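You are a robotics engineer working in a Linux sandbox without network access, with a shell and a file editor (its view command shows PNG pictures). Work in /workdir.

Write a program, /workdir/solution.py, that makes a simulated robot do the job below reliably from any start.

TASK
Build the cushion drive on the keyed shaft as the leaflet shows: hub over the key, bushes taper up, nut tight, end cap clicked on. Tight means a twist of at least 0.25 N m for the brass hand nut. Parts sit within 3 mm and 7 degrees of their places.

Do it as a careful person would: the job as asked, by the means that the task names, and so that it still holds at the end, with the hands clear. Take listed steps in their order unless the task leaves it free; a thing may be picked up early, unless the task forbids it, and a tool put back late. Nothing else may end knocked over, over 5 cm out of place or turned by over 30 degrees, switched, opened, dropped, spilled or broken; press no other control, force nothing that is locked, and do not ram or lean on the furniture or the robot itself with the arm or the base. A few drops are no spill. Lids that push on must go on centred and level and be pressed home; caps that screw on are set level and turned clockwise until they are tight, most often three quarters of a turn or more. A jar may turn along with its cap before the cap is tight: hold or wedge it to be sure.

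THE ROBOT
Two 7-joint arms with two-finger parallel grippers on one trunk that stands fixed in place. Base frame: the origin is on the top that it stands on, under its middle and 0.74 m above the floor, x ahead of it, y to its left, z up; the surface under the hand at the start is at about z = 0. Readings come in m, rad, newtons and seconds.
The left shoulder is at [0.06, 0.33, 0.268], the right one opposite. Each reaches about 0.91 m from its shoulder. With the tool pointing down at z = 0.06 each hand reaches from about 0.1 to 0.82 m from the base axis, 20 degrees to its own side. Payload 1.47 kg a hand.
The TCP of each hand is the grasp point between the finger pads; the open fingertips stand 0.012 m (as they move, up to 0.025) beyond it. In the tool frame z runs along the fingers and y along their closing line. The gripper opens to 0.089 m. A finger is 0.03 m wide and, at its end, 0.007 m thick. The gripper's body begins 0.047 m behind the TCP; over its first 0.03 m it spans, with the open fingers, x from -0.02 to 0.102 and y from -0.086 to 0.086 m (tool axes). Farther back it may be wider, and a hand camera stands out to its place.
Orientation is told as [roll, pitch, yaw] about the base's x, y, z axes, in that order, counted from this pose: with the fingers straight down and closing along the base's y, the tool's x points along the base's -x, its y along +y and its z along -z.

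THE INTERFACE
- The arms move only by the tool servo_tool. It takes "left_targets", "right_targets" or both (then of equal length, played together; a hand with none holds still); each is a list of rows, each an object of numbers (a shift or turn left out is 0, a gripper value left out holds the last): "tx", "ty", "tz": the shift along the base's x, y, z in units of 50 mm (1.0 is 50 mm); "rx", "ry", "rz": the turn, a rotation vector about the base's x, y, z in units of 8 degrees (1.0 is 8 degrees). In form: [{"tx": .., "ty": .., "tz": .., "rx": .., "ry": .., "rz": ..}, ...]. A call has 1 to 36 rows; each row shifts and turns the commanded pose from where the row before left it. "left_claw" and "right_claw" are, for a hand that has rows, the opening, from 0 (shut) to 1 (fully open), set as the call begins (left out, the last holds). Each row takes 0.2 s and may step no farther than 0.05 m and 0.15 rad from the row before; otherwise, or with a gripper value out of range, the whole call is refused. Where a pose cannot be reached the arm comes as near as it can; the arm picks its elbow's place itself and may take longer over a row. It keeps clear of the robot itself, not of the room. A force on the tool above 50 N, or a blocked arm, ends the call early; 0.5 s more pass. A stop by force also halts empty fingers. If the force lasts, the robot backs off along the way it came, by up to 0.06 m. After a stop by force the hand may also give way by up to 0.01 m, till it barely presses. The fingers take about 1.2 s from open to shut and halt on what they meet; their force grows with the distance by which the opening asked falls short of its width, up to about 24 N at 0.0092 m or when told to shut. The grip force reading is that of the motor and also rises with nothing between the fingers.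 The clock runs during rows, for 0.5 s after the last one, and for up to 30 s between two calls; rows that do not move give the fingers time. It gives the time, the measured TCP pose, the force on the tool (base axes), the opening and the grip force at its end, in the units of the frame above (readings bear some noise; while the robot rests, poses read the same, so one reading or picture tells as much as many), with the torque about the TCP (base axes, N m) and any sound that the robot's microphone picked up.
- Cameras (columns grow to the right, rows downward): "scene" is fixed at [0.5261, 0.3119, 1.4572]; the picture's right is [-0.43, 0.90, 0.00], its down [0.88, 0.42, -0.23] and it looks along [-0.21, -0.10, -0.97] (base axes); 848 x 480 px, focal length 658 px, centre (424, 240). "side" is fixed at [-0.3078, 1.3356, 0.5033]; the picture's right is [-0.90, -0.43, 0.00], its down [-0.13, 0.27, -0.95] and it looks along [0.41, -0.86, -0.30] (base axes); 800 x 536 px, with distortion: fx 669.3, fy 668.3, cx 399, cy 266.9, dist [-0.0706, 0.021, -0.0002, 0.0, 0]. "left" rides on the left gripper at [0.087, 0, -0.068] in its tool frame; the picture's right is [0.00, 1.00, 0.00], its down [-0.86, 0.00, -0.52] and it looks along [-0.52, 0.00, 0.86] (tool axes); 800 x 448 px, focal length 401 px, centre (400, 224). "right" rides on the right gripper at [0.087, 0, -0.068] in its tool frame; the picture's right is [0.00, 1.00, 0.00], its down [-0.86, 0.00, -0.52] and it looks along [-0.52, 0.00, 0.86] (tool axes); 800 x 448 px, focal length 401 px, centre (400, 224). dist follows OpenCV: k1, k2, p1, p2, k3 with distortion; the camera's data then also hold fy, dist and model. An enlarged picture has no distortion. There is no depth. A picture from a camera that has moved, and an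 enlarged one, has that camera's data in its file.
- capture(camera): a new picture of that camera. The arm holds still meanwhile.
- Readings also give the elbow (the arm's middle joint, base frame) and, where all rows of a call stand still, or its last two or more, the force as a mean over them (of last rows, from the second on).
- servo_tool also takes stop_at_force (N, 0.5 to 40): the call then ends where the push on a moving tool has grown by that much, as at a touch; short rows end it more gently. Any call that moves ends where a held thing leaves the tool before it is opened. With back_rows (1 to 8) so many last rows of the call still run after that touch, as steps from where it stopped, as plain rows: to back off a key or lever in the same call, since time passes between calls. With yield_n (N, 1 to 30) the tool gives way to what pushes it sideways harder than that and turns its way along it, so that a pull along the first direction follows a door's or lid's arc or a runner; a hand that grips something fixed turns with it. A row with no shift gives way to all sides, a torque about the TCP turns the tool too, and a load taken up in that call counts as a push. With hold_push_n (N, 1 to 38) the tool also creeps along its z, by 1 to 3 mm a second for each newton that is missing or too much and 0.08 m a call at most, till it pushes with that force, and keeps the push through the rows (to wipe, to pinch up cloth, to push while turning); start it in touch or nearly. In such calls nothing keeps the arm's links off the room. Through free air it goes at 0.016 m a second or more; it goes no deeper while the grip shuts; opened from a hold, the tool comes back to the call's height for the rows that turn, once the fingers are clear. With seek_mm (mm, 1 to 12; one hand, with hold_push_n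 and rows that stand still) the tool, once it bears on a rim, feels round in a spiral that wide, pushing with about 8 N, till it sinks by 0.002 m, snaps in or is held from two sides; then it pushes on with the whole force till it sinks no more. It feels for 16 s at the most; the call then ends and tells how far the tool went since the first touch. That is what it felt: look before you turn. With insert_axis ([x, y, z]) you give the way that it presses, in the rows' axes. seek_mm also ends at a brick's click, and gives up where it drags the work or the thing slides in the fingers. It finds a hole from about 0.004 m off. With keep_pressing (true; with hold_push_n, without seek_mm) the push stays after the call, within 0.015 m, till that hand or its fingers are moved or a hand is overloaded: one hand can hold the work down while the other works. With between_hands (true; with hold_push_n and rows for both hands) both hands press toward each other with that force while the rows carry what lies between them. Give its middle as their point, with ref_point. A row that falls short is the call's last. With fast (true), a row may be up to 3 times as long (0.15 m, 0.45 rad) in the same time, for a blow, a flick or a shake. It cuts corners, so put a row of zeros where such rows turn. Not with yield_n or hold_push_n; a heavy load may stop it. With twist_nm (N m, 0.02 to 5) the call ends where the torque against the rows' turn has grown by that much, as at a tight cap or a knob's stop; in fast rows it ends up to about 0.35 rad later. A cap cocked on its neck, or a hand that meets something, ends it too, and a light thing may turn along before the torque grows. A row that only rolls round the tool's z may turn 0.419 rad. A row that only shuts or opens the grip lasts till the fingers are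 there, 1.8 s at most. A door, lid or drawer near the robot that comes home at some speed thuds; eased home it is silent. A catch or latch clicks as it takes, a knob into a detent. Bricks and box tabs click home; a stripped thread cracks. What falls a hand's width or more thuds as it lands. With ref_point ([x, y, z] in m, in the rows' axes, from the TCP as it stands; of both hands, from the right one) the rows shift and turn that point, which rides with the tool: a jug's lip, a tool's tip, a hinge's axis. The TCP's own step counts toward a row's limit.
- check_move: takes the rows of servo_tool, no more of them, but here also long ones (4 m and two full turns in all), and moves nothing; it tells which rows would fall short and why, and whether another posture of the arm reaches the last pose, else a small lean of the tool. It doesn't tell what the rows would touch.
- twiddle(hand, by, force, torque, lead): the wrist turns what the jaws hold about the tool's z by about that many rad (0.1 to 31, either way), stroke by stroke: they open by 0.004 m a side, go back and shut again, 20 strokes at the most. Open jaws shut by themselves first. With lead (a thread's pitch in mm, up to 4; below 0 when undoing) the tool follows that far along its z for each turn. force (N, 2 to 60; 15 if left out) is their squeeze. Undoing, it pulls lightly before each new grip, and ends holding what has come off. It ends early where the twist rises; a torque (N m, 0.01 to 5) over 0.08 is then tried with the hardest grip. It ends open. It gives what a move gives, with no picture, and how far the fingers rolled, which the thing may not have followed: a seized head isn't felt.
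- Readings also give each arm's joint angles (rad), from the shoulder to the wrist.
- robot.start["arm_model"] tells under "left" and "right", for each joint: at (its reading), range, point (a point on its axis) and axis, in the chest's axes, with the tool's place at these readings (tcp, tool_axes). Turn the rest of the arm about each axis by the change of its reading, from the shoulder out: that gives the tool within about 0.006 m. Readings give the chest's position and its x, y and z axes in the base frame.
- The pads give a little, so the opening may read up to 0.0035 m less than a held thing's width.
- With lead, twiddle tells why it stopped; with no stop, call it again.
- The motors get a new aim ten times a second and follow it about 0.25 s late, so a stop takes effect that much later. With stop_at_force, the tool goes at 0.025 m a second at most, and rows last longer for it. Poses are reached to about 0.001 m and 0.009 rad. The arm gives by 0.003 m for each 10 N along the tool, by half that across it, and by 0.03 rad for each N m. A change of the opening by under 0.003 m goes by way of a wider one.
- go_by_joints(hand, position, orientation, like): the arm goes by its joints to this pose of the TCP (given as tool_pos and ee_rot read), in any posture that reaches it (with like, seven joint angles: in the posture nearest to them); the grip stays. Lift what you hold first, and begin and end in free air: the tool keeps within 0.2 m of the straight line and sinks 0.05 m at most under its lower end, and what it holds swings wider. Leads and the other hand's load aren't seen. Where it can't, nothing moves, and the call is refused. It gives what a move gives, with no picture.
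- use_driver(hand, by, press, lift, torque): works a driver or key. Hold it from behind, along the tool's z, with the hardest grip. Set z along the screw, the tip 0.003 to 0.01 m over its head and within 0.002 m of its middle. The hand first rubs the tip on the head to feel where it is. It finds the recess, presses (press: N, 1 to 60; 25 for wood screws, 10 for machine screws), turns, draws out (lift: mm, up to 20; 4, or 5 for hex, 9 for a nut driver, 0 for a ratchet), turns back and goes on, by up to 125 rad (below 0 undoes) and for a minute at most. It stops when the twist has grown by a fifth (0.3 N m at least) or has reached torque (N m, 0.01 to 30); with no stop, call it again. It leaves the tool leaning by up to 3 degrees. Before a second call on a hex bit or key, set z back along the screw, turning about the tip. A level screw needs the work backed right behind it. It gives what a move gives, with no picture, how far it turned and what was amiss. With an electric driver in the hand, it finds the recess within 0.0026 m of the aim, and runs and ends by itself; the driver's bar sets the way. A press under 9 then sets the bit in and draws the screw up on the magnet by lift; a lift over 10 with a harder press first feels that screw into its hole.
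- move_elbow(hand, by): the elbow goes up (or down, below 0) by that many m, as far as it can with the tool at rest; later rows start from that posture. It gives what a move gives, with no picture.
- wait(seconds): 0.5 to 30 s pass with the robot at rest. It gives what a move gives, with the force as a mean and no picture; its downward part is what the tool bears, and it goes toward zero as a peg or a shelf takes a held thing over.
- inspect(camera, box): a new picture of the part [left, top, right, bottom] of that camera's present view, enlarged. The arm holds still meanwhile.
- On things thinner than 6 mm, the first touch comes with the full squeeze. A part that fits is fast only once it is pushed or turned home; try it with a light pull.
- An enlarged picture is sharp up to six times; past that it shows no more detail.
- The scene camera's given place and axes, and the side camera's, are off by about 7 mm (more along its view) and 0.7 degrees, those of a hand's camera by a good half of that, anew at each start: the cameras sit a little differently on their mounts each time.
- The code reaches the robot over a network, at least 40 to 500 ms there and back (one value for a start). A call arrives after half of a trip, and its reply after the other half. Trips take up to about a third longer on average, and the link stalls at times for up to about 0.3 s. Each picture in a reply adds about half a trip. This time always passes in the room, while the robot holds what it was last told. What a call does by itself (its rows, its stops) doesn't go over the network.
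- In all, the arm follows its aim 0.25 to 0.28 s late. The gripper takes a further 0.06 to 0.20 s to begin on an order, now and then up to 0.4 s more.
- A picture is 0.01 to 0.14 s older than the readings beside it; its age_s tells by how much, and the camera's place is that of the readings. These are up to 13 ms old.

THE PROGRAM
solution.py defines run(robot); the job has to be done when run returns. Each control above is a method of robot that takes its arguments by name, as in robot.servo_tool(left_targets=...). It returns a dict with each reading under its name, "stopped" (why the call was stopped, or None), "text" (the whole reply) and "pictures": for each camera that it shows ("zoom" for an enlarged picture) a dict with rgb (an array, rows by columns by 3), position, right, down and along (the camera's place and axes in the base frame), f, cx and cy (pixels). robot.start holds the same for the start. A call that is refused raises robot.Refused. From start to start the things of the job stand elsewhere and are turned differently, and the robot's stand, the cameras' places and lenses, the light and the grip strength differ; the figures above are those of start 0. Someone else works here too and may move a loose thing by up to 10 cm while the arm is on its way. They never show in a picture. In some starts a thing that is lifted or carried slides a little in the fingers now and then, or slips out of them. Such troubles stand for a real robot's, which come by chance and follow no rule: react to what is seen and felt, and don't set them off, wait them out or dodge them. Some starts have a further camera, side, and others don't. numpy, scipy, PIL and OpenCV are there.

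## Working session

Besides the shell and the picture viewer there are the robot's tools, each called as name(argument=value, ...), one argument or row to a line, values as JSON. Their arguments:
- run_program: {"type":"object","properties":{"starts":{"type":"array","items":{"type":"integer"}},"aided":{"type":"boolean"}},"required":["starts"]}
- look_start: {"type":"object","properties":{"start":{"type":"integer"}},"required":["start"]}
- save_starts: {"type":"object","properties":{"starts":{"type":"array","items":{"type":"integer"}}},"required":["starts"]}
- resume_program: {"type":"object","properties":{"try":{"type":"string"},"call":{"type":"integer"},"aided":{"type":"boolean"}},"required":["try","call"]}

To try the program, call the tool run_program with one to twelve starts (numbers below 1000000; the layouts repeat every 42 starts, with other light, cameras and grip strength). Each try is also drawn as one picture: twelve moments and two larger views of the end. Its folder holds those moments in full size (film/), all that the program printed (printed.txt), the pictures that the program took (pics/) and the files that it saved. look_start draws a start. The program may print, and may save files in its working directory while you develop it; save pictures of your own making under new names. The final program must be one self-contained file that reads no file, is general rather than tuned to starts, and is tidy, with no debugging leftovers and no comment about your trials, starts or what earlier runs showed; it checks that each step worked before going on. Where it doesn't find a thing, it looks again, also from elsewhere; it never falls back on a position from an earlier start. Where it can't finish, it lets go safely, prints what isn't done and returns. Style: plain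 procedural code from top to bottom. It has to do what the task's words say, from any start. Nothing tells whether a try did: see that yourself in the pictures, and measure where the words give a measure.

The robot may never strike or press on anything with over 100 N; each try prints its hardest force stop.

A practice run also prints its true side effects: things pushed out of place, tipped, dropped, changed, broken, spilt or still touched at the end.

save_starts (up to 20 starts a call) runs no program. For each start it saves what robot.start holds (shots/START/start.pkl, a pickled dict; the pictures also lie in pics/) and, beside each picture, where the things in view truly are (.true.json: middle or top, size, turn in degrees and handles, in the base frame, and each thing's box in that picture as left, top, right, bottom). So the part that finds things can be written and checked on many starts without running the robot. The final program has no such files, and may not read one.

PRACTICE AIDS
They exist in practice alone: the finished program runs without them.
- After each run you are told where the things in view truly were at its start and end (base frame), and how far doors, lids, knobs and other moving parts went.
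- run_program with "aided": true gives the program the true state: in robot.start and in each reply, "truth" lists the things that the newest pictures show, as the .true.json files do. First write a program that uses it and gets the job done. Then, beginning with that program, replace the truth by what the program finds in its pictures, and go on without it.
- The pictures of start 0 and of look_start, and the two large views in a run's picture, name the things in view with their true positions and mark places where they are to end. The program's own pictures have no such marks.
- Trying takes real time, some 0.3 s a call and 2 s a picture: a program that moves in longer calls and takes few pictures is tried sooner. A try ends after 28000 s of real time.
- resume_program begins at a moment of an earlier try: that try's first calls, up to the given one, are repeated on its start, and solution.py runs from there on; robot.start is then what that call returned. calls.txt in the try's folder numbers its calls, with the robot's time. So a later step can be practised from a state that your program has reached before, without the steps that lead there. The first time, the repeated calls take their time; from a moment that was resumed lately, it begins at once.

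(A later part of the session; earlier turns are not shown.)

```bash
cd /workdir/dev; sed -n 200,380p src/30_find.py; cat p_hubdrop.py; cat fake.py; cat hooks.py
```

```text
    for view, edges in zip(views, match(views, thing, blockers)):
        seen = visible(view, skin, [thing, *blockers])
        if seen.any() and edges > 0:
            tint = sample(colours(view)[COLOUR[thing["kind"]]], project(view, skin[seen])).mean() / 255
            ends = 0.6 + 0.4 * ends_agree(view, thing) if thing["kind"] == "cap" else 1
            scores.append(edges * min(tint / 0.35, 1) * ends)
    return np.mean(sorted(scores)[len(scores) // 3:]) if scores else 0.0


def resting(kind, spot, tilt, yaw, floor=0.0):
    """A part that rests with its middle over a spot, its axis tilted toward a heading."""
    axes = turn(UP * yaw) @ turn([0, tilt, 0])
    line = np.array(OUTLINE[kind]) * MM
    lowest = (line[:, 1] * np.cos(tilt) - line[:, 0] * np.sin(tilt)).min() if tilt else 0.0
    foot = np.asarray(spot) - axes[:, 2] * HEIGHT[kind] / 2
    return make_thing(kind, [foot[0], foot[1], floor - lowest], axes)


def things_near(things, point, reach=0.12):
    return [thing for thing in things if thing["kind"] in BOXES or np.linalg.norm(middle(thing) - point) < reach]


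def floor_at(spot, things):
    """The height of what a part over this spot rests on."""
    floors = [0.0]
    for thing in things:
        kind = thing["kind"]
        if kind in ("shaft", "rack") and distance_to(thing, spot * [1, 1, 0] + UP * 0.005) < 0:
            floors.append(BOXES[kind][1, 2])
        if kind in HOLES and tilt_of(thing) < 0.1 and np.linalg.norm((spot - thing["p"])[:2]) < RADIUS[kind]:
            floors.append(thing["p"][2] + HOLES[kind][2] * MM)
    return max(floors)


def polish(views, pose, play, blockers):
    pose = refine(views, pose, play, blockers)
    return {**pose, "merit": merit(views, pose, blockers)}


def face_the_holes(views, part):
    """Turn a part about its axis till its holes, if it has any, lie best on the pictures."""
    turns = np.radians(np.arange(0, 60 if part["kind"] in HOLES else 1, 4))
    return max([{**part, "R": part["R"] @ turn(UP * angle)} for angle in turns],
               key=lambda pose: np.nansum(match(views[:2], pose)))


def fit_standing(views, kind, spot, things):
    """The best pose of a part that stands near a spot, either way up."""
    blockers, floor = things_near(things, spot), floor_at(spot, things)
    poses = [resting(kind, spot, 0, 0, floor)]
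    if kind not in EITHER_WAY:
        poses.append(resting(kind, spot, np.pi, 0, floor))
    if floor and kind == "pin":
        poses.append(resting(kind, spot, 0, 0, floor - 0.0074))
    poses = [face_the_holes(views, sweep(views, pose, grid(0.007, 0.001), blockers)) for pose in poses]
    fits = [polish(views, pose, ON_BENCH, blockers) for pose in poses]
    return max(fits, key=lambda pose: pose["merit"] + 0.02 * pose["R"][2, 2])


def free_shifts(part, shifts, things):
    """Those of the shifts that don't put a part into another thing, or else the first alone."""
    skin = EDGES[part["kind"]][::5, :3] @ part["R"].T + part["p"]
    for thing in things:
        free = distance_to(thing, skin + shifts[:, None]).min(1) > -0.001
        shifts = shifts[free] if free.any() else shifts[:1]
    return shifts


def fit_fallen(views, kind, spot, things):
    """The best pose of a part that lies or leans near a spot."""
    blockers, fits = things_near(things, spot), []
    gaps = np.array([distance_to(thing, spot + UP * 0.005) for thing in blockers])
    close = [thing for thing, gap in zip(blockers, gaps) if gap < HEIGHT[kind] + 0.01]
    propped = len(views) > 1 and gaps.min() < max(0.015, RADIUS[kind])
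    for tilt in (LYING[kind], *PROPPED[kind] * bool(propped)):
        lying = tilt == LYING[kind]
        poses = [resting(kind, spot, np.radians(tilt), yaw, lying * floor_at(spot, things))
                 for yaw in np.radians(np.arange(0, 360, 15 if tilt > 30 else 30))]
        poses = [sweep(views, pose, free_shifts(pose, grid(0.009, 0.0015), close)) for pose in poses]
        for pose in sorted(poses, key=lambda pose: -np.nansum(match(views, pose)))[:3]:
            pose = face_the_holes(views, pose)
            if not lying:
                pose = sweep(views, pose, grid(0.005, 0.00125, np.eye(3)), blockers)
                pose = face_the_holes(views, refine(views, pose, FREE * 2, blockers, widths=(4, 3, 2)))
            fits.append(polish(views, pose, ON_BENCH if lying else FREE, blockers))
    return max(fits, key=lambda pose: pose["merit"])


def likely_spots(views, kind, things):
    """Spots on the bench that have a part's colour and size, the likeliest first."""
    radius, height = RADIUS[kind], HEIGHT[kind]
    masks = [open_pixels(view, things) for view in views]
    bench = cv2.blur(colour_map(views, masks, "bench", 0) + colour_map(views, masks, "slate", 0.016),
                     (int(radius / MM) + 31,) * 2)
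    away = np.linalg.norm(kernel_points(radius + 0.022), axis=-1)
    searches = [(0.008 if kind == "hub" else min(height / 2, radius), radius, max(radius, height / 2) + 0.007)]
    if kind == "pin":
        searches += [(height / 2, 0.007, 0.022), (height, 0.006, 0.013)]
    spots = [spot for level_height, inside, outside in searches
             for spot in best_spots(colour_map(views, masks, COLOUR[kind], level_height) * (bench > 0.25),
                                    away < inside, abs(away - outside) < 0.003, 40, 0.12)]
    spots = [spot for _, spot in sorted(spots, key=lambda spot: -spot[0])]
    for rack in [thing for thing in things if thing["kind"] == "rack" and kind == "pin"]:
        for along in np.arange(-0.12, 0.13, 0.04):
            spot = rack["p"] + rack["R"][:, 1] * along
            pin = sweep(views_of(views, spot), make_thing(kind, spot + UP * 0.0074),
                        np.arange(-0.02, 0.02, 0.001)[:, None] * rack["R"][:, 1], [rack])
            if merit(views_of(views, spot), pin, [rack]) > 0.35:
                spots.insert(0, pin["p"] * [1, 1, 0])
    inward = next(thing for thing in things if thing["kind"] == "wall")["R"][:, 0]
    brink = min(foot @ inward for foot in SHOULDER.values()) - 0.1
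    return [spot for spot in spots if spot @ inward > brink and views_of(views, spot)
            and min(np.linalg.norm(spot - foot) for foot in SHOULDER.values()) < 0.69]


def search_view(view, kind, things):
    """A view with the borders of a part's colour drawn in and the edges of these things rubbed out."""
    borders = gradients(colours(view)[COLOUR[kind]] * np.float32(BORDER))
    mask = np.ones(view["rgb"].shape[:2], np.uint8)
    for thing in things:
        _, pixels, normals = visible_edges(view, thing, things)
        along = normals[:, ::-1] * [1, -1] * (3.5 if thing["kind"] in ("hub", "pulley", *BOXES) else 1.5)
        cv2.polylines(mask, np.stack([pixels - along, pixels + along], 1).round().astype(np.int32), False, 0, 2)
    return {**view, "tensor": (view["tensor"] + borders) * mask[..., None]}


def fit_perched(views, kind, carrier, things):
    """The best poses of a part that stands or lies on top of another thing."""
    blockers, views = things_near(things, carrier["p"]), views_of(views, carrier["p"], 3)
    spots = grid(0.15, 0.002) + carrier["p"] * [1, 1, 0]
    floor = BOXES[carrier["kind"]][1, 2] if carrier["kind"] in BOXES else floor_at(carrier["p"], [carrier])
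    spots = spots[distance_to(carrier, spots + UP * (floor - 0.002)) < 0.006]
    for thing in blockers:
        spots = spots[distance_to(thing, spots + UP * (floor + 0.008)) > 0.005]
    if not views or not len(spots):
        return []
    turns = [(0, 0), (180, 0)] + [(LYING[kind], yaw) for yaw in range(0, 360, 15)]
    spot = spots.mean(0)
    poses = [sweep(views, resting(kind, spot, *angles, floor), spots - spot) for angles in np.radians(turns)]
    poses = sorted(poses, key=lambda pose: -np.nansum(match(views, pose)))[:6]
    return [polish(views, refine(views, pose, FREE, blockers, widths=(3, 2)), FREE, blockers) for pose in poses]


def fit_on_bench(views, kind, count, things):
    """Poses for up to count parts of a kind at the likeliest spots of the bench."""
    spots, found = likely_spots(views, kind, things), []
    for fit, tries in ((fit_standing, 3 * count + 4), (fit_fallen, count + 5)):
        tried = []
        for spot in spots:
            sure = [part for part in found if part["merit"] > (SQUAT_SURE if kind in SQUAT else 0.5)]
            if len(sure) >= count or len(tried) >= tries:
                break
            if (all(np.linalg.norm((spot - other)[:2]) > 0.008 for other in tried)
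                    and all(np.linalg.norm((middle(part) - spot)[:2]) > RADIUS[kind] + 0.008 for part in sure)):
                tried.append(spot)
                found.append(fit(views_of(views, spot), kind, spot, things))
    return found


def best_parts(found, things):
    """Those of the fitted poses that are borne out and lie in nothing else, the most certain first."""
    parts = []
    for part in sorted(found, key=lambda part: -part["merit"]):
        inside = np.array([0.4, 0.6, 0.8])[:, None] * HEIGHT[part["kind"]] * part["R"][:, 2] + part["p"]
        if part["merit"] > 0.2 and all(distance_to(thing, inside).min() > 0.0025 for thing in things + parts):
            parts.append(part)
    return parts


def fit_on_seat(views, seat, things):
    """The best pose of a part on the axis of its seat: home, or caught higher up."""
    blockers = things_near(things, seat["p"])
    heights = np.arange(-0.002, ENTRY[seat["kind"]] + 0.002 - seat["p"][2], 0.0005)[:, None] * UP
    poses = [polish(views, seat, np.array([0.0005, 0.0005, 0, 0, 0, 0.05]), blockers)]
    for axis in [0 * UP, *level(np.radians(np.arange(0, 360, 45)))][:1 if len(views) < 2 else 9]:
        pose = sweep(views, {**seat, "R": turn(axis * 0.2) @ seat["R"]}, heights)
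        if axis.any() or pose["p"][2] > seat["p"][2] + 0.0025:
            pose = polish(views, pose, FREE if len(views) > 1 else 0 * FREE, blockers)
            if pose["p"][2] > seat["p"][2] + 0.0025 and pose["merit"] > poses[0]["merit"] + 0.02:
                poses.append({**pose, "seated": False})
    return max(poses, key=lambda pose: pose["merit"])
RNG = np.random.default_rng()
DROPS = {"hub": 4}
LAST = "hub"
_carry, _move2, _fit_all = carry, move, fit_all
def carry(hand, part, goal):
    if DROPS.get(part["kind"]) and np.linalg.norm((goal[0] - known("shaft")[0]["p"])[:2]) < 0.07:
        DEV["drop"] = part
    r = _carry(hand, part, goal); DEV.pop("drop", None); return r
def move(hand, poses, *a, **k):
    part = DEV.pop("drop", None)
    if part is None: return _move2(hand, poses, *a, **k)
    DROPS[part["kind"]] -= 1
    away = np.array([np.linalg.norm((p[0] - known("shaft")[0]["p"])[:2]) for p in poses])
    n = int(np.argmin(abs(away - RNG.uniform(0.01, 0.15)))) + 1
    _move2(hand, poses[:n], *a, **k)
    log("NOTE inject", show(part), "away", away[n - 1].round(3))
    _move2(hand, poses[n:n + 3] or [STATE["aim"][hand]], speed=0.15, width=grip_width(part) + 0.012)
    _move2(hand, [STATE["aim"][hand]], width=0)
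    return False
def fit_all(kind):
    _fit_all(kind)
    if kind == LAST: raise RuntimeError("test over, fitted")
spy("find_again", lambda r, a, pre: ["NOTE " + str(true_near(t)) for t in known(a[0], False)][-1:])
"""kinematic stand-in: runs transfer() offline"""
from tstate import *
import sol
LOG={}
def set_reading(hand,pose,j,width=None):
    before=tool_pose(hand); r=dict(STATE['reading'])
    r[hand+'_tool_pos']=pose[0]; r[hand+'_ee_rot']=Rotation.from_matrix(pose[1]@AT_ZERO).as_euler('xyz'); r[hand+'_joint angles']=j
    if width is not None: r[hand+'_width']=width
    STATE['reading']=r; STATE['aim'][hand]=pose
    if hand in STATE['held']: p=STATE['held'][hand]; p.update(carried(p,before,pose))
def fmove(hand,poses,speed=.2,width=None,**o):
    if width is not None:
        set_reading(hand,tool_pose(hand),reading(hand,'joint angles'),width if width>0 else grip_width(LOG['part']))
    for goal in poses:
        p,R=tool_pose(hand); spin=turn_between(R,goal[1]); n=int(max(np.linalg.norm(goal[0]-p)/.02,np.linalg.norm(spin)/.14))+1
        for f in np.arange(1,n+1)/n:
            pose=(p+(goal[0]-p)*f,turn(spin*f)@R)
            j,room=inverse(hand,pose[0][None],pose[1][None],reading(hand,'joint angles'))
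            if room[0]<0: LOG['ik']=LOG.get('ik',0)+1
            set_reading(hand,pose,j[0])
            part=STATE['held'].get(hand); pts=hand_points(reading(hand,'width'))
            others=[t for t in STATE['things'] if t is not LOG['part']]
            if part and speed==.15:
                pts=np.vstack([pts,(EDGES[part['kind']][::3,:3]@part['R'].T+part['p']-pose[0])@pose[1]])
                LOG['len']=LOG.get('len',0)+np.linalg.norm(goal[0]-p)/n
                if np.linalg.norm((middle(part)-known('shaft')[0]['p'])[:2])<.038: LOG['over']=LOG.get('over',0)+np.linalg.norm((goal[0]-p)[:2])/n
            g=clearance(pts,pose[0][None],pose[1][None],others)[0]
            if g<LOG.get('gap',(1,))[0]:
                w=pts@pose[1].T+pose[0]; LOG['gap']=(round(g,4),min(others,key=lambda t:distance_to(t,w).min())['kind'],speed)
            LOG.setdefault('path',[]).append(pose[0])
            P=forward(hand,j)[2][0]; L=np.vstack([np.linspace(P[3],P[4],10),np.linspace(P[5],P[6],6)[:4]])
            a=min([L[:,2].min()]+[distance_to(t,L).min() for t in others if t['kind'] not in('stand','post','pole')])
            LOG['arm']=min(LOG.get('arm',1),float(a))
    return True
def fgbj(hand,pose):
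    if isinstance(pose,list): pose=pose[-1]
    set_reading(hand,pose,inverse(hand,pose[0][None],pose[1][None])[0][0]); return True
def finsert(hand,part,seat):
    fmove(hand,[aligned(tool_pose(hand),part,seat)],.01); return True
_tr=sol.transfer
def ftransfer(part,aside=False):
    old=LOG.get('part'); LOG['part']=part; LOG['n']=LOG.get('n',0)+1; r=_tr(part,aside); LOG['part']=old; return r
_fw=sol.find_way
def ffw(*a,**k):
    t=time.process_time(); r=_fw(*a,**k); LOG['tway']=max(LOG.get('tway',0),round(time.process_time()-t,1))
    if r is None and k['detours']: LOG['noway']=LOG.get('noway',0)+1
    return r
def flose(part): LOG['lost']=True
for k,v in dict(move=fmove,go_by_joints=fgbj,within_reach=lambda *a:True,inspect_part=lambda *a:True,look=lambda *a:None,measure_held=lambda *a:True,
    measure_seat=lambda v,h,s:s,insert=finsert,check_seated=lambda *a:None,transfer=ftransfer,find_way=ffw,lose=flose).items(): setattr(sol,k,v)
def load_state(run,s,n):
    state(run,s,n); STATE['holds']=HOLDS
    STATE['reading']=dict(STATE['reading'])
    for hand in SHOULDER:
        b=OUTWARD[hand]*np.pi/2; fgbj(hand,(SHOULDER[hand]+level(b)*.44+UP*.42,tool_axes(b))); STATE['parked'][hand]=True
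    LOG.clear()
HOLDS={}
def go(part,tries=4):
    t=time.process_time()
    for _ in range(tries):
        n=LOG.get('moves',0); before=[t['p'].copy() for t in STATE['things']]
        sol.transfer(part)
        if part.get('seated') or all(np.allclose(a,t['p']) for a,t in zip(before,STATE['things'])): break
    return f"{'ok ' if part.get('seated') else 'FAIL'} t {time.process_time()-t:.0f} "+' '.join(f'{k} {round(v,3) if isinstance(v,float) else v}' for k,v in LOG.items() if k not in('part','path')).replace('np.float64','')
def checkpoints(runs=('017','018','019','020','021')):
    out={}
    for r in runs:
        for d in glob.glob(f'/workdir/runs/{r}_start*'):
            s=d.split('start')[1]; L=[(int(l[1:].split()[0]),l.split()[-1]) for l in open(d+'/log.txt') if 'CHECKPOINT' in l] if glob.glob(d+'/log.txt') else []
            if len(L)>len(out.get(int(s)%42,(0,0,[]))[2]): out[int(s)%42]=(r,s,L)
    return out
if __name__=='__main__':
    for run,s,n in (('021','44',85),('021','63',79)):
        load_state(run,s,n); print(s,go(known('hub')[0]))
    print({k:(v[0],v[1],len(v[2])) for k,v in checkpoints().items()})


# ---- dev hooks
import pickle as _pk, time as _tm
np.set_printoptions(precision=4, suppress=True, linewidth=170)
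_call, _look, _move, _gbj = call, look, move, go_by_joints
DEV = {"n": 0, "log": None, "t0": _tm.time()}
def log(*a):
    if DEV["log"] is None: DEV["log"] = open("log.txt", "w")
    print(f"[{DEV['n']} {STATE['reading']['clock']:.0f}]", *a, file=DEV["log"], flush=True)
def snapshot():
    return {k: STATE[k] for k in STATE if k not in ("robot", "holds", "views", "reading")}
def call(name, **a):
    DEV["n"] += 1
    try: r = _call(name, **a)
    except STATE["robot"].Refused as e:
        DEV["n"] -= 1; log("REFUSED", name, e); raise
    DEV["reply"] = r
    if r.get("truth"): DEV["truth"] = r["truth"]
    if name == "check_move":
        if "every" not in r["text"]: log(r["text"])
        return r
    if name not in ("servo_tool", "go_by_joints", "capture", "inspect", "wait"): log(name, a, r["text"].split("clock")[0][-600:], r.get("stopped"))
    odd = [(k, v) for k, v in r.items() if k not in STATE["robot"].start and k not in ("pictures", "text", "truth", "stopped") and "joints allow" not in k and "mean" not in k and "age" not in k and k not in ("taken", "stops so far") and "hardest" not in k]
    if odd or r.get("stopped"): log("   ", name, "stopped:", (r.get("stopped") or "").split("; the commanded")[0], [o for o in odd if not o[0].startswith("stopped")])
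    return r
def look(hand):
    v = _look(hand)
    p = dict(DEV["reply"]["pictures"][hand]); p["rgb"] = cv2.imencode(".png", p["rgb"])[1]
    _pk.dump((p, hand, v["tool"], v["width"], snapshot(), DEV["reply"].get("truth")), open(f"v{DEV['n']:04d}.pkl", "wb"))
    log("look", hand)
    return v
def _report(what, hand, goal, ok, extra=""):
    p, R = tool_pose(hand)
    log(what, hand, goal[0].round(3), "ok" if ok else "SHORT", "err", ((p - goal[0]) * 1000).round(1), (turn_between(goal[1], R) * 1000).round(), "F", reading(hand, "force"), "w", reading(hand, "width"), extra, ("Mz %.2f" % reading(hand, "moment")[2]) if STATE["step"] == "nut" else "")
def move(hand, poses, *a, **k):
    ok = _move(hand, poses, *a, **k); _report("move", hand, poses[-1], ok, k or ""); return ok
def go_by_joints(hand, way):
    ok = _gbj(hand, way); _report("gbj", hand, way[-1], ok); return ok
def show(t):
    return t and f"{t['kind']} {(t['p']*1000).round(1)} tilt {np.degrees(np.arccos(np.clip(t['R'][2,2],-1,1))):.1f} hd {np.degrees(heading(t['R'][:,2])):.0f} yaw {np.degrees(heading(t['R'][:,0])):.1f} m {t.get('merit',0):.2f}"
def true_near(part):
    NAME = {'small steel hub':'hub','drive pin':'pin','red rubber bush':'bush','bronze bearing sleeve':'sleeve','blue pulley':'pulley','thick steel washer':'washer'}
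    c = [x for x in DEV.get("truth", []) if NAME.get(x["name"], x["name"].split()[-1]) == part["kind"]]
    x = min(c, key=lambda x: np.linalg.norm(x["centre"] - middle(part)), default=None)
    return x and f"| true off {((x['centre'] - middle(part)) * 1000).round(1)} tilt {x['tilt']} yaw {x['yaw']}"
def spy(name, after):
    f = globals()[name]
    def g(*a, **k):
        t0 = _tm.time(); pre = [dict(x) if isinstance(x, dict) else x for x in a]; t0 = _tm.process_time()
        r = f(*a, **k); log(f"<{name} {_tm.process_time() - t0:.1f}s>", after(r, a, pre)); return r
    globals()[name] = g
def _held(r, a, pre):
    R = a[0]["tool"][1]
    return f"{r} shift(tool) {((middle(a[1]) - middle(pre[1])) @ R * 1000).round(2)} turn {np.degrees(turn_between(pre[1]['R'], a[1]['R']) @ R).round(1)} {show(a[1])} {true_near(a[1])}"
_lean = lambda pose: round(np.degrees(np.arccos(-pose[1][2,2].clip(-1,1))))
spy("choose_plan", lambda r, a, pre: r and f"{a[0]['kind']} {r['hand']} cost {r['cost']:.2f} open {r['opening']:.3f} lean {_lean(r['pick'])} pick {r['pick'][0]} to {'drive' if r['seats'][0].get('seated') else show(r['seats'][0])}")
spy("plan_put", lambda r, a, pre: r and f"lean {_lean(r[1])} seat {r[0]['p']}")
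spy("find_again", lambda r, a, pre: [show(t) for t in known(a[0], False)])
spy("check_seated", lambda r, a, pre: f"{any(t is a[1] for t in STATE['things']) and a[1]['seated']} {show(a[1])} {true_near(a[1])}")
spy("inspect_part", lambda r, a, pre: f"{r} {show(a[1])} moved {((a[1]['p'] - pre[1]['p']) * 1000).round(1)} {true_near(a[1])}")
spy("measure_held", _held)
spy("measure_seat", lambda r, a, pre: f"moved {((r['p'] - a[2]['p']) * 1000).round(2)}")
spy("insert", lambda r, a, pre: f"{r} off seat {((a[1]['p'] - a[2]['p']) * 1000).round(1)}")
spy("study_bench", lambda r, a, pre: "\n   ".join([str(STATE["mount"])] + [show(t) for t in STATE["things"][4:]]))
def checkpoint(tag=""):
    log("CHECKPOINT", tag); _pk.dump(snapshot(), open(f"s{DEV['n']:04d}.pkl", "wb"))
def restore(robot, blob, n):
    import base64, zlib
    st = _pk.loads(zlib.decompress(base64.b64decode(blob)))
    r = robot.wait(seconds=0.5)
    model = robot.start.get("arm_model") or st.get("arm_model")
    robot.start.update({k: v for k, v in r.items() if k != "pictures"}, arm_model=model)
    st.pop("arm_model", None)
    begin(robot); STATE.update(st); DEV["n"] = n + 1
spy("sightings_on_things", lambda r, a, pre: [show(t) + str(t.get("seated")) for t in r])
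spy("measure_height", lambda r, a, pre: f"{a[1]['kind']} {r * 1000:.1f}")
spy("measure_bushes", lambda r, a, pre: f"yaw {np.degrees(heading(seats_for('pulley')[0]['R'][:, 0])):.1f} m {[round(b['merit'], 2) for b in known('bush')]}")
spy("tighten_nut", lambda r, a, pre: r)
_transfer = transfer
def transfer(part, *a, **k):
    checkpoint(part["kind"]); return _transfer(part, *a, **k)
_run = run
def run(robot):
    _run(robot); print("snapped", STATE["snapped"], round(STATE["reading"]["clock"]), "s, real", round(_tm.time() - DEV["t0"]))
spy("note_wall", lambda r, a, pre: show(a[0]))
spy("try_twist", lambda r, a, pre: f"{r} M {reading(a[0], 'moment')}")
spy("draw_out", lambda r, a, pre: "NOTE " + show(a[0]))
spy("centre_on_key", lambda r, a, pre: f"yaw {np.degrees(wrap(heading(pre[1]['R'][:, 0]) - heading(r['R'][:, 0]), np.pi / 3)):.1f} -> {np.degrees(wrap(heading(a[1]['R'][:, 0]) - heading(r['R'][:, 0]), np.pi / 3)):.1f} M {reading(a[0], 'moment')}")
```

```bash
cd /workdir/dev; cat src/40_arm.py; for s in 38 5 12 22 27; do echo == $s; grep -n "CHECKPOINT\|find_again\|choose_plan\|inspect_part\|draw_out\|NOTE" ../runs/038_start$s/log.txt | cut -c1-230 | tail -12; done
```

```text
# ---------------------------------------------------------------- moving

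DOWN, AT_ZERO = np.diag([1.0, -1.0, -1.0]), np.diag([-1.0, 1.0, -1.0])
CAMERA = np.array([0.087, 0.0, -0.068])
OPEN, SAFE_HEIGHT = 0.089, 0.21
# How far the arm gives for each newton, along the tool's axes.
GIVE = np.array([0.00015, 0.00015, 0.0003])
# The steps in which a way by the joints is checked.
JOINT_STEP = np.array([0.05] * 6 + [0.13])
# The arms keep their hands this far from the axis of their own stand and of the other one.
STAND_ROOM, OTHER_ROOM = 0.086, 0.21
# The elbow's housing reaches this far along its axis either way, and its ends keep this far from the wall.
ELBOW_ENDS, ELBOW_ROOM = np.array([-0.08, 0.08]), 0.035
OTHER = {"left": "right", "right": "left"}
OUTWARD = {"left": 1, "right": -1}


def call(name, **arguments):
    """Use one of the robot's controls and keep its readings; a held part goes along with its hand."""
    reply = getattr(STATE["robot"], name)(**arguments)
    if "left_tool_pos" in reply:
        before = {hand: tool_pose(hand) for hand in SHOULDER}
        STATE["reading"] = reply
        for hand, part in STATE["held"].items():
            part.update(carried(part, before[hand], tool_pose(hand)))
    for sound in re.findall("snap|pop", str(reply.get("heard"))):
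        STATE["snapped"] = sound == "snap" and STATE["step"] == "cap"
    return reply


def carried(part, before, after):
    """Where a held part is after the tool has gone from one pose to another."""
    rotation = after[1] @ before[1].T
    return {**part, "p": after[0] + rotation @ (part["p"] - before[0]), "R": rotation @ part["R"]}


def reading(hand, name):
    return np.array(STATE["reading"][f"{hand}_{name}"])


def tool_pose(hand):
    return reading(hand, "tool_pos"), Rotation.from_euler("xyz", reading(hand, "ee_rot")).as_matrix() @ AT_ZERO


def tool_axes(yaw, pitch=0.0):
    """Fingers down, the camera's side toward a heading, pitched about the closing line."""
    return turn(UP * yaw) @ turn([0, pitch, 0]) @ DOWN


def raised(pose, by=0.0, least=0.0):
    place = pose[0] + UP * by
    return place + UP * max(least - place[2], 0), pose[1]


def backed(pose, by):
    return pose[0] - pose[1][:, 2] * by, pose[1]


def look(camera):
    """A picture from a camera, once the arms have come to rest."""
    call("wait", seconds=0.5)
    picture, hand = call("capture", camera=camera)["pictures"][camera], "right" if camera == "right" else "left"
    return make_view(picture, camera, tool_pose(hand), reading(hand, "width"))


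def forward(hand, joints):
    """Tool places and axes, joint points and joint axes for rows of joint angles."""
    model, chest = STATE["robot"].start["arm_model"][hand], np.array(STATE["reading"]["chest position"])
    rotation, shift, points, axes = np.tile(np.eye(3), (len(joints), 1, 1)), chest, [], []
    for angle, point, axis in zip((joints - model["at"]).T, np.array(model["point"]), unit(np.array(model["axis"]))):
        points.append(rotation @ point + shift)
        axes.append(rotation @ axis)
        rotation = rotation @ turn(angle[:, None] * axis)
        shift = points[-1] - rotation @ point
    return (rotation @ model["tcp"] + shift, rotation @ np.array(model["tool_axes"]).T,
            np.stack(points, 1), np.stack(axes, 1))


def inverse(hand, places, axes, near=None):
    """Elbow-up joint angles for rows of tool poses, and how far each stays inside the joints' ranges."""
    low, high = np.array(STATE["robot"].start["arm_model"][hand]["range"]).T
    joints = np.tile([0, -0.2, 0, 1.4, 0, 1.6, 0] if near is None else near, (len(places), 1))
    if near is None:
        senses = np.sign(forward(hand, joints[:1])[3][0, :, 2])
        bearing = heading(places - 0.27 * axes[:, :, 2] - SHOULDER[hand])
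        joints[:, 0] = senses[0] * bearing
        joints[:, 6] = senses[6] * wrap(heading(np.cross(UP, axes[:, :, 1])) - bearing)
    ease = np.array([1, 1, 0.3, 1, 1, 1, 1])
    for _ in range(25):
        now, now_axes, points, spins = forward(hand, joints)
        error = np.hstack([places - now, 0.3 * turn_between(now_axes, axes)])
        if abs(error).max() < 1e-4:
            break
        slopes = np.concatenate([np.cross(spins, now[:, None] - points), 0.3 * spins], 2) * ease[:, None]
        damped = slopes.transpose(0, 2, 1) @ slopes + 1e-3 * np.eye(6)
        step = (slopes @ np.linalg.solve(damped, error[..., None]))[..., 0] * ease
        step /= np.maximum(abs(step).max(1, keepdims=True) / 0.4, 1)
        joints = np.clip(joints + step, low - 0.2, high + 0.2)
    room = np.minimum(joints - low, high - joints).min(1)
    return joints, np.where(abs(error).max(1) < 0.001, room, -1.0)


def joints_for(hand, pose, near=None):
    joints, room = inverse(hand, pose[0][None], pose[1][None], near)
    return joints[0] if room[0] > (0 if near is None else -1) else None


def box_points(low, high, spacing):
    """Points on the faces of a box."""
    ticks = [np.linspace(a, b, 1 + int(np.ceil((b - a) / spacing))) for a, b in zip(low, high)]
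    points = np.stack(np.meshgrid(*ticks), -1).reshape(-1, 3)
    return points[box_distance(points, low, high) > -1e-9]


def finger_points(width):
    return np.vstack([box_points(*box, spacing * MM) for box, spacing in zip(finger_boxes(width), (5, 7, 10, 12) * 2)])


BODY_POINTS = np.vstack([box_points(*box, spacing * MM) for box, spacing in zip(BODY, (10, 25, 14, 14, 16, 34))])


def hand_points(*widths):
    """Points on the hand in the tool frame, with the fingers at each of these openings."""
    return np.vstack([BODY_POINTS] + [finger_points(width) for width in widths])


def bounds(thing):
    """The low and the high corner of a box round a thing, in the base frame."""
    kind = thing["kind"]
    ends = [corners(*BOXES[kind])] if kind in BOXES else []
    if kind in OUTLINE:
        ends.append(corners([-RADIUS[kind], -RADIUS[kind], 0], [RADIUS[kind], RADIUS[kind], HEIGHT[kind]]))
    ends = np.vstack(ends) @ thing["R"].T + thing["p"]
    return ends.min(0), ends.max(0)


def clearance(points, places, axes, things):
    """For rows of tool poses: the least distance of points on the tool from the things and the bench top."""
    points = points @ axes.transpose(0, 2, 1) + places[:, None]
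    gap = points[..., 2].min(1) + 0.002
    points = points.reshape(-1, 3)
    for thing in things:
        low, high = bounds(thing)
        near = np.nonzero(np.all((points > low - 0.03) & (points < high + 0.03), axis=1))[0]
        np.minimum.at(gap, near * len(gap) // len(points), distance_to(thing, points[near]))
    return gap


def settle(hand, goal, exact=True):
    """Note where the arm is now aimed; tells whether it got to the goal without a stop."""
    place, axes = tool_pose(hand)
    arrived = (np.linalg.norm(place - goal[0]) < 0.008 and np.linalg.norm(turn_between(axes, goal[1])) < 0.035
               and not STATE["reading"]["stopped"])
    force = reading(hand, "force")
    give = axes @ (GIVE * (force @ axes)) * (np.linalg.norm(force) > 4)
    STATE["aim"][hand] = goal if arrived and exact else (place - give, axes)
    return arrived


def rows_through(hand, poses, speed):
    """Rows of the servo that lead straight from pose to pose."""
    (place, axes), rows = STATE["aim"][hand], []
    for goal, goal_axes in poses:
        shift, spin = goal - place, turn_between(axes, goal_axes)
        count = int(np.ceil(max(np.linalg.norm(shift) / (0.2 * speed), np.linalg.norm(spin) / 0.14, 1)))
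        row = np.r_[shift / 0.05, np.degrees(spin) / 8] / count
        rows += [dict(zip(("tx", "ty", "tz", "rx", "ry", "rz"), row.tolist()))] * count
        place, axes = goal, goal_axes
    return rows


def within_reach(hand, pose):
    """Whether the arm would get from here to a pose, give or take a little."""
    text = call("check_move", **{hand + "_targets": rows_through(hand, [pose], 0.2)})["text"]
    return all(float(metres) < 0.0025 for metres in re.findall(r"short by ([\d.]+) m", text))


def move(hand, poses, speed=0.2, width=None, **options):
    """Move the tool straight from pose to pose; tells whether it got to the last."""
    rows = rows_through(hand, poses, speed)
    if width is not None:
        options[hand + "_claw"] = float(min(width / OPEN, 1))
    for first in range(0, len(rows), 36):
        if call("servo_tool", **{hand + "_targets": rows[first:first + 36]}, **options)["stopped"]:
            break
    return settle(hand, poses[-1], "hold_push_n" not in options)


def ease_to(hand, goal, tolerance, point=0 * UP):
    """Go gently to a pose, aiming off till a point of the tool is in place; tells whether nothing was in the way."""
    aim = goal
    for _ in range(4):
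        if not move(hand, [aim], stop_at_force=7):
            return False
        place, axes = tool_pose(hand)
        miss = goal[0] - place + (goal[1] - axes) @ point
        if np.linalg.norm(miss * [1, 1, 0.5]) < tolerance:
            break
        aim = (aim[0] + miss, aim[1])
    return True


def set_fingers(hand, width):
    move(hand, [STATE["aim"][hand]], width=width)
    return reading(hand, "width")


def elbow_room(points, spins):
    """For rows of joint points and axes: the distance of the elbow's housing from the wall."""
    ends = points[:, 3] + ELBOW_ENDS[:, None, None] * spins[:, 3]
    return np.min([np.ones(ends.shape[:2])] + [distance_to(wall, ends) for wall in known("wall")], axis=(0, 1))


def swing(hand, *stations):
    """The tool's places and axes, and the arm's joints, on the straight way through sets of joint angles."""
    legs = [np.linspace(first, last, 2 + int((abs(last - first) / JOINT_STEP).max()))[1:]
            for first, last in zip(stations, stations[1:])]
    return forward(hand, np.vstack([stations[0], *legs]))


def ways_to(hand, goal, height, detours):
    """Ways by the joints from over here to over a goal: the straight one and, if asked, some by a point aside."""
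    first = joints_for(hand, raised(tool_pose(hand), least=height), reading(hand, "joint angles"))
    last = joints_for(hand, raised(goal, least=height))
    if first is None or last is None:
        return []
    points = []
    if detours:
        place, axes = forward(hand, (first + last)[None] / 2)[:2]
        shifts = np.repeat(grid(0.18, 0.06), 3, 0)
        turns = turn(np.resize([0, 1.1, -1.1], (len(shifts), 1)) * UP)
        points, room = inverse(hand, place + shifts, turns @ axes, (first + last) / 2)
        points = points[(room > 0.1) & (points[:, 3] < 2.8)]
    ways = [swing(hand, first, last)] + [swing(hand, first, point, last) for point in points]
    least = min(ELBOW_ROOM, elbow_room(*forward(hand, reading(hand, "joint angles")[None])[2:])[0] - 0.003)
    return [way[:2] for way in ways if elbow_room(*way[2:]).min() > least]


def way_length(way):
    """How long a way is. Turning and height count too, and what leads over the drive counts many times."""
    places, axes = way
    steps = np.linalg.norm(np.diff(places[:, :2], axis=0), axis=1)
    for shaft in known("shaft"):
        away = np.linalg.norm(((places[1:] + places[:-1]) / 2 - shaft["p"])[:, :2], axis=1)
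        steps *= 1 + 8 * ramp(away, 0.08, 0.04)
    turning = np.linalg.norm(turn_between(axes[:-1], axes[1:]), axis=1).sum()
    return steps.sum() + 0.08 * turning + 0.3 * places[:, 2].min()


def keeps_clear(way, points, things, margin):
    """Whether a way keeps a margin from the things or, near its ends, most of the room that there is."""
    places, axes = way
    gaps = clearance(points, places[[0, -1]], axes[[0, -1]], things)
    near_ends = gaps - 0.3 * abs(gaps) + 0.1 * np.linalg.norm(places[:, None] - places[[0, -1]], axis=2)
    least = np.minimum(near_ends.min(1), margin)
    return all(np.all(clearance(points[::step], places, axes, things) >= least) for step in (9, 1))


def find_way(hand, goal, heights, points, things, margin, detours):
    """The poses of the shortest clear way from over here to over a goal; None where there is none."""
    ways = (way for height in heights for way in ways_to(hand, goal, height, detours))
    for way in sorted(ways, key=way_length) if detours else ways:
        if keeps_clear(way, points, things, margin):
            return list(zip(*way))
    return None


def wrist_height(axes):
    """The height of the TCP at which the arm's wrist, which hangs low on a leaning tool, passes over the shaft."""
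    return HEIGHT["shaft"] + 0.065 + 0.247 * axes[..., 2, 2] + 0.076 * np.hypot(axes[..., 0, 2], axes[..., 1, 2])


def lowered(way, points, things, margin):
    """A way let down toward the bench wherever nothing stands under it."""
    places, axes = map(np.array, zip(*way))
    heights, free = places[:, 2].copy(), np.r_[False, np.ones(len(way) - 2, bool), False]
    for drop in np.arange(0.01, 0.2, 0.01):
        sunk = places - UP * drop
        free &= (clearance(points, sunk, axes, things) > margin) & (clearance(points, sunk, axes, []) > 0.04)
        free &= sunk[:, 2] > wrist_height(axes)
        heights[free] = sunk[free, 2]
    heights = ndimage.maximum_filter1d(heights, 3)
    heights = (heights - 0.03 * abs(np.subtract.outer(*[np.arange(len(way))] * 2))).max(1)
    return list(zip(places * [1, 1, 0] + UP * np.minimum(heights, places[:, 2])[:, None], axes))


def go_by_joints(hand, way):
    """Swing to the end of a way by the joints; where the robot refuses that, the servo follows the way."""
    place, axes = way[-1]
    angles = Rotation.from_matrix(axes @ AT_ZERO).as_euler("xyz")
    joints = inverse(hand, place[None], axes[None])[0][0]
    try:
        call("go_by_joints", hand=hand, position=place.tolist(), orientation=angles.tolist(), like=joints.tolist())
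    except STATE["robot"].Refused:
        return move(hand, way)
    return settle(hand, way[-1], exact=False)


def travel(hand, pose, width=OPEN):
    """Bring an empty hand to a pose, over all that stands on the bench; the other hand makes way."""
    points, things = hand_points(width), STATE["things"]
    if (clearance(points, pose[0][None], pose[1][None], things)[0] < 0
            or np.linalg.norm((pose[0] + pose[1] @ CAMERA / 2 - SHOULDER[OTHER[hand]])[:2]) < OTHER_ROOM
            or any(np.linalg.norm(pose[0] - place) < 0.05 for place in STATE["barred"][hand])):
        return False
    search = hand, pose, np.arange(SAFE_HEIGHT, 0.4, 0.02), points, things, 0.03
    straight = find_way(*search, detours=False)
    way = straight or find_way(*search, detours=True)
    if not way:
        return False
    if STATE["parked"][OTHER[hand]] is False:
        park(OTHER[hand])
    STATE["parked"][hand] = False
    if way[0][0][2] > reading(hand, "tool_pos")[2] + 0.005:
        move(hand, way[:1])
    if not (go_by_joints if straight else move)(hand, way):
        stopped = STATE["reading"]["stopped"]
        if stopped and "other arm" not in stopped:
            STATE["barred"][hand].append(pose[0])
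        return False
    if way[-1][0][2] > pose[0][2] + 0.001 or abs(reading(hand, "width") - width) > 0.004:
        return move(hand, [pose], width=width)
    return True


def park(hand):
    """Swing an arm out to its own side, as far as there is room."""
    STATE["parked"][OTHER[hand]], other = True, STATE["parked"][OTHER[hand]]
    bearings = OUTWARD[hand] * np.radians([90, 60, 30, 0, -30])
    arrived = any(travel(hand, (SHOULDER[hand] + level(bearing) * distance + UP * 0.42, tool_axes(bearing)))
                  for bearing, distance in zip(bearings, (0.44, 0.3, 0.25, 0.24, 0.24)))
    STATE["parked"].update({hand: arrived, OTHER[hand]: other})
    return arrived
== 38
304:[309 720] <inspect_part 0.4s> True hub [286.1 225.8  43.9] tilt 133.0 hd -82 yaw 59.6 m 0.47 moved [-0.   0.5 -0. ] | true off [ 0.7  0.1 -0.1] tilt 133 yaw 108.0
355:[377 864] <find_again 72.9s> ['hub [295.3 225.4  43.9] tilt 133.0 hd -95 yaw 73.8 m 0.62']
356:[377 864] <find_again 72.9s> ['NOTE | true off [ 0.   0.5 -0.1] tilt 133 yaw 119.0']
357:[377 864] CHECKPOINT hub
358:[377 864] <choose_plan 18.1s> hub left cost 1.93 open 0.060 lean 22 pick [0.2996 0.209  0.0421] to hub [303.  500.   43.9] tilt 133.0 hd 0 yaw 180.0 m 0.00
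363:[382 904] <inspect_part 0.4s> True hub [295.3 225.2  43.9] tilt 133.0 hd -95 yaw 73.1 m 0.53 moved [-0.  -0.2  0. ] | true off [ 0.3  0.8 -0.1] tilt 133 yaw 119.0
414:[450 1052] <find_again 77.4s> ['hub [169.4 711.3  46.5] tilt 180.0 hd -106 yaw 164.0 m 0.22']
415:[450 1052] <find_again 77.4s> ['NOTE | true off [ 123.6 -502.3    4.7] tilt 133 yaw 118.0']
416:[450 1052] CHECKPOINT hub
417:[450 1052] <choose_plan 0.0s> None
462:[512 1217] <find_again 90.3s> ['hub [294.4 237.   43.9] tilt 133.0 hd -93 yaw 45.0 m 0.27']
463:[512 1217] <find_again 90.3s> ['NOTE | true off [ -0.7 -11.   -0.1] tilt 133 yaw 118.0']
== 5
317:[330 712] <find_again 53.7s> ['NOTE | true off [-159.3  139.4  -12.5] tilt 133 yaw -61.0']
318:[330 712] CHECKPOINT hub
319:[330 712] <choose_plan 1.2s> hub right cost 0.29 open 0.060 lean 0 pick [ 0.2693 -0.0304  0.0556] to hub [343.  -40.   43.9] tilt 133.0 hd 0 yaw 180.0 m 0.00
323:[334 731] <inspect_part 0.4s> False hub [285.6 -27.3  56.8] tilt 134.6 hd -169 yaw 10.2 m 0.27 moved [0. 0. 0.] | true off [-159.3  139.4  -12.5] tilt 133 yaw -61.0
369:[397 901] <find_again 187.1s> []
370:[397 901] <find_again 187.1s> []
385:[415 964] <find_again 38.0s> ['hub [361.6 660.2  46.5] tilt 180.0 hd -79 yaw 148.0 m 0.32']
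386:[415 964] <find_again 38.0s> ['NOTE | true off [-251.6 -551.2    4.7] tilt 133 yaw -61.0']
387:[415 964] CHECKPOINT hub
388:[415 964] <choose_plan 0.0s> None
432:[476 1136] <find_again 84.2s> ['hub [106.5 138.7  43.9] tilt 133.0 hd -120 yaw 8.6 m 0.20']
433:[476 1136] <find_again 84.2s> ['NOTE | true off [ 12.2 -15.   -0.1] tilt 133 yaw -61.0']
== 12
342:[350 880] <choose_plan 33.5s> hub right cost 2.89 open 0.060 lean 33 pick [0.3444 0.3008 0.044 ] to hub [383.    0.   43.9] tilt 133.0 hd 0 yaw 180.0 m 0.00
343:[350 880] <choose_plan 40.5s> hub left cost 3.24 open 0.060 lean 11 pick [0.3446 0.3012 0.0429] to hub [383.    0.   43.9] tilt 133.0 hd 0 yaw 180.0 m 0.00
348:[355 920] <inspect_part 0.4s> True hub [339.4 317.5  43.9] tilt 133.0 hd -60 yaw 61.9 m 0.57 moved [0.4 0.3 0. ] | true off [-0.9  0.2 -0.1] tilt 133 yaw -8.0
399:[423 1091] <find_again 122.2s> ['hub [339.2 316.7  43.9] tilt 133.0 hd -60 yaw 61.1 m 0.56']
400:[423 1091] <find_again 122.2s> ['NOTE | true off [-0.6  1.1 -0.1] tilt 133 yaw -8.0']
401:[423 1091] CHECKPOINT hub
402:[423 1091] <choose_plan 32.3s> hub right cost 2.87 open 0.060 lean 33 pick [0.3448 0.3003 0.044 ] to hub [383.    0.   43.9] tilt 133.0 hd 0 yaw 180.0 m 0.00
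407:[424 1127] <choose_plan 32.9s> hub right cost 2.87 open 0.060 lean 33 pick [0.3448 0.3003 0.044 ] to hub [383.    0.   43.9] tilt 133.0 hd 0 yaw 180.0 m 0.00
408:[424 1127] <choose_plan 54.4s> hub left cost 4.72 open 0.060 lean 11 pick [0.345  0.3007 0.0429] to hub [383.    0.   43.9] tilt 133.0 hd 0 yaw 180.0 m 0.00
413:[429 1167] <inspect_part 0.3s> True hub [339.3 316.7  43.9] tilt 133.0 hd -59 yaw 62.7 m 0.47 moved [0.1 0.  0. ] | true off [-1.1  0.9 -0.1] tilt 133 yaw -8.0
464:[497 1339] <find_again 128.6s> ['hub [479.5 832.8  43.9] tilt 133.0 hd -91 yaw 56.2 m 0.20']
465:[497 1339] <find_again 128.6s> ['NOTE | true off [-132.2 -513.8   -0.1] tilt 133 yaw -8.0']
== 22
303:[301 681] <inspect_part 0.4s> True hub [299.2  75.2  43.9] tilt 133.0 hd -6 yaw 136.3 m 0.52 moved [-0.2 -0.5  0. ] | true off [-0.1  0.4 -0.1] tilt 133 yaw 2.0
355:[370 829] <find_again 75.9s> ['hub [322.1 611.6  46.5] tilt 180.0 hd -78 yaw 124.0 m 0.25']
356:[370 829] <find_again 75.9s> ['NOTE | true off [  -5.1 -536.6    4.7] tilt 133 yaw 3.0']
357:[370 829] CHECKPOINT hub
358:[370 829] <choose_plan 0.0s> None
403:[432 980] <find_again 65.3s> ['hub [ 69.  630.4  43.9] tilt 133.0 hd 151 yaw -29.2 m 0.26']
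404:[432 980] <find_again 65.3s> ['NOTE | true off [ 262.8 -563.7   -0.1] tilt 133 yaw 3.0']
405:[432 980] CHECKPOINT hub
406:[432 980] <choose_plan 1.0s> hub left cost 0.55 open 0.060 lean 0 pick [0.0542 0.6387 0.0432] to hub [303.  520.   43.9] tilt 133.0 hd 0 yaw 180.0 m 0.00
411:[437 1004] <inspect_part 0.3s> False hub [ 69.  630.4  43.9] tilt 133.0 hd 151 yaw -29.2 m 0.26 moved [0. 0. 0.] | true off [ 262.8 -563.7   -0.1] tilt 133 yaw 3.0
457:[500 1152] <find_again 89.8s> []
458:[500 1152] <find_again 89.8s> []
== 27
268:[251 573] <find_again 22.9s> ['NOTE | true off [ 0.2 -0.  -0.1] tilt 133 yaw -145.0']
269:[251 573] CHECKPOINT hub
270:[251 573] <choose_plan 53.8s> None
271:[251 573] <choose_plan 40.7s> None
280:[258 619] <draw_out 0.3s> NOTE hub [ 38.9 121.2  43.9] tilt 133.0 hd -29 yaw 57.3 m 0.59
289:[269 632] <find_again 4.6s> ['hub [ 46.4 141.3  43.9] tilt 133.0 hd -50 yaw 112.4 m 0.55']
290:[269 632] <find_again 4.6s> ['NOTE | true off [-0.3 -1.2 -0.1] tilt 133 yaw -146.0']
291:[269 632] CHECKPOINT hub
292:[269 632] <choose_plan 4.6s> hub left cost 0.91 open 0.060 lean 11 pick [0.0549 0.1266 0.0429] to hub [143.  120.   43.9] tilt 133.0 hd 0 yaw 180.0 m 0.00
296:[273 646] <inspect_part 0.3s> True hub [ 46.7 141.   43.9] tilt 133.0 hd -51 yaw 111.5 m 0.56 moved [ 0.3 -0.3  0. ] | true off [-0.3 -0.8 -0.1] tilt 133 yaw -146.0
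311:[289 669] <find_again 8.4s> ['hub [ 47.  141.5  43.9] tilt 133.0 hd -50 yaw 112.7 m 0.52']
312:[289 669] <find_again 8.4s> ['NOTE | true off [-0.9 -0.5 -0.1] tilt 133 yaw -146.0']
```

```bash
cd /workdir/dev; cat tfind.py tstate.py ed.py mkres.py p_res.py; cp -r src src_038; grep -n "PERIOD\|resting_tilts\|landed(\|resting(" src/*.py | cut -c1-170
```

```text
"""replay find_again on saved views"""
from tstate import *
import sol,re
def cases(runs):
    for r in runs:
        for d in sorted(glob.glob(f'/workdir/runs/{r}_start*')):
            if not glob.glob(d+'/log.txt'): continue
            looks=[]
            for l in open(d+'/log.txt'):
                m=re.match(r'\[(\d+) ',l)
                if not m: continue
                if '] look ' in l: looks.append(int(m[1]))
                elif '<find_again' in l: yield r,d.split('start')[1],looks,l; looks=[]
                elif '] <' in l and 'sightings_on' not in l or 'CHECKPOINT' in l: looks=[]
class Out(Exception): pass
for r,s,looks,l in cases(sys.argv[1].split(',')):
    if not looks or len(sys.argv)>2 and s not in sys.argv[2:]: continue
    state(r,s,looks[0]); 
    STATE.update(pickle.load(open(f'/workdir/runs/{r}_start{s}/v{looks[0]:04d}.pkl','rb'))[4]); fix_wall()
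    V=[load(f'/workdir/runs/{r}_start{s}/v{n:04d}.pkl') for n in looks]; truthl=V[-1]['truth'] or []
    kinds=[k for k in COUNT if len(known(k))<COUNT[k]]
    if not kinds or not STATE['misses']: continue
    kind=kinds[0]; n0=len(STATE['things']); used=[0]
    def take(n):
        if used[0]>=len(V): raise Out
        used[0]+=n; return V[used[0]-n:used[0]]
    sol.look_at=lambda *a: take(3); sol.survey=lambda *a: take(7)
    t0=time.process_time()
    try: sol.find_again(kind,STATE['misses'][-1])
    except Out: pass
    new=STATE['things'][n0:]; off=''
    if new:
        c=[x for v in V for x in v['truth'] or [] if NAME.get(x['name'])==kind]
        if c: off=round(min(np.linalg.norm(x['centre']-middle(new[0])) for x in c)*1000,1)
    old=re.findall(r"'([^']*)'",l); old=re.sub(r' +',' ',old[-1]) if old else None
    print(r,s,looks[0],f'{used[0]}/{len(V)}',f'{time.process_time()-t0:.0f}s',re.sub(r' +',' ',str(new and show(new[0]))),new and new[0].get('seated'),'err',off,'| old m',old and old.split()[-1],flush=True)
from dv import *
import truth,types
def state(run,start,n):
    d=truth.start(int(start)%42); begin(types.SimpleNamespace(start=d))
    import os
    f=f'/workdir/runs/{run}_start{start}/s{int(n):04d}.pkl'
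    st=pickle.load(open(f,'rb')) if os.path.exists(f) else pickle.load(open(f[:-9]+'v'+f[-8:],'rb'))[4]
    STATE.update(st); fix_wall()
def fix_wall():
    if known('shaft') and not known('wall'): note_wall(known('shaft')[0])
def plan_map(things,path='t.png',extra=()):
    im=np.full((700,1200,3),255,np.uint8)
    P=lambda p:(int(600-p[1]*800),int(650-p[0]*800))
    for t in list(things)+list(extra):
        pts=(EDGES[t['kind']][:,:3]@t['R'].T+t['p'])
        for p in pts: cv2.circle(im,P(p),1,(0,0,255) if any(t is e for e in extra) else (0,0,0))
    cv2.imwrite(path,im)
import re
def sub(f, a, b, n=1):
    p='/workdir/dev/src/'+f; s=open(p).read(); assert s.count(a)==n, (f, a, s.count(a)); open(p,'w').write(s.replace(a,b))
def func(f, name, new):
    p='/workdir/dev/src/'+f; s=open(p).read()
    m=re.search(r'^def %s\(.*?(?=^\n\n\S|\Z)' % name, s, re.S|re.M); assert m, name
    rest=s[m.end():]
    open(p,'w').write(s[:m.start()]+(new.strip('\n')+'\n' if new else '')+(rest if new else rest.lstrip('\n')))
#!/usr/bin/env python3
"""mkres.py prog.py RUN:START:N ... : dev solution whose run() can restore any of these checkpoints (picked by clock)"""
import sys,pickle,zlib,base64,subprocess,re
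blobs={}
for a in sys.argv[2:]:
    run,start,n=a.split(':'); d=f'/workdir/runs/{run}_start{start}'
    import glob,os
    f=f'{d}/s{int(n):04d}.pkl'
    if os.path.exists(f): st=pickle.load(open(f,'rb'))
    else: st=pickle.load(open(f'{d}/v{int(n):04d}.pkl','rb'))[4]
    st['arm_model']=pickle.load(open(f'/workdir/shots/{int(start)%42}/start.pkl','rb'))['arm_model']
    t=[float(l.split()[1]) for l in open(d+'/calls.txt') if l.split()[0]==n][0]
    blobs[t]=(base64.b64encode(zlib.compress(pickle.dumps(st))).decode(),int(n))
src=open(sys.argv[1]).read()
open('/tmp/res.py','w').write(f"\n\nBLOBS = {blobs!r}\ndef resume(robot):\n    t = robot.start.get('clock') or list(BLOBS)[0]\n    restore(robot, *BLOBS[min(BLOBS, key=lambda c: abs(c - t))])\n"+src)
subprocess.run(['/workdir/dev/build.sh','/tmp/res.py'])
STOP_AFTER = {"hub": "hub", "bush": "bush", "spacer": "spacer", "pin": "pin"}
def run(robot):
    resume(robot)
    kind = STATE["step"]
    try:
        fit_all(kind); print("done", kind)
    except RuntimeError as e:
        print("FAILED", e)
    let_go()
src/30_find.py:209:def resting(kind, spot, tilt, yaw, floor=0.0):
src/30_find.py:249:    poses = [resting(kind, spot, 0, 0, floor)]
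src/30_find.py:251:        poses.append(resting(kind, spot, np.pi, 0, floor))
src/30_find.py:253:        poses.append(resting(kind, spot, 0, 0, floor - 0.0074))
src/30_find.py:276:        poses = [resting(kind, spot, np.radians(tilt), yaw, lying * floor_at(spot, things))
src/30_find.py:338:    poses = [sweep(views, resting(kind, spot, *angles, floor), spots - spot) for angles in np.radians(turns)]
src/50_plan.py:10:PERIOD = {"hub": 360, "pulley": 60}
src/50_plan.py:52:    if part["kind"] in PERIOD:
src/50_plan.py:154:    matched = np.tile((YAWS[:, None] - YAWS) % PERIOD.get(part["kind"], 15) == 0, len(seats))
src/50_plan.py:183:    if part["kind"] not in PERIOD and not part.get("endwise"):
src/50_plan.py:189:    costs += np.where(np.tile(YAWS % PERIOD.get(part["kind"], 15), len(seats)), np.inf, 0)
src/50_plan.py:203:    return [{**resting(part["kind"], spots[best], tilt, yaw, drop), "drop": drop} for yaw in yaws
src/50_plan.py:207:def landed(place):
src/50_plan.py:211:def resting_tilts(kind):
src/50_plan.py:219:    for tilt in resting_tilts(part["kind"])[:stages - 1]:
src/50_plan.py:226:    places = resting_places(part, resting_tilts(part["kind"])[stages - 1])
src/50_plan.py:230:    plans = [plan_onward(landed(place), banned, stages) for place in places]
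src/70_handle.py:8:    if part["kind"] in PERIOD:
src/70_handle.py:10:        rotation = turn(UP * wrap(twist, np.radians(PERIOD[part["kind"]]))) @ rotation
src/70_handle.py:39:    part["endwise"], tilts = False, resting_tilts(part["kind"])
src/70_handle.py:130:            if min(abs(tilt_of(part) - tilt) for tilt in resting_tilts(part["kind"])) > 0.2:
src/70_handle.py:270:            part.update(landed(seat), merit=0.4)
src/70_handle.py:279:    if any(deliver(hand, part, resting_places(part, tilt)) for tilt in resting_tilts(part["kind"])):
```

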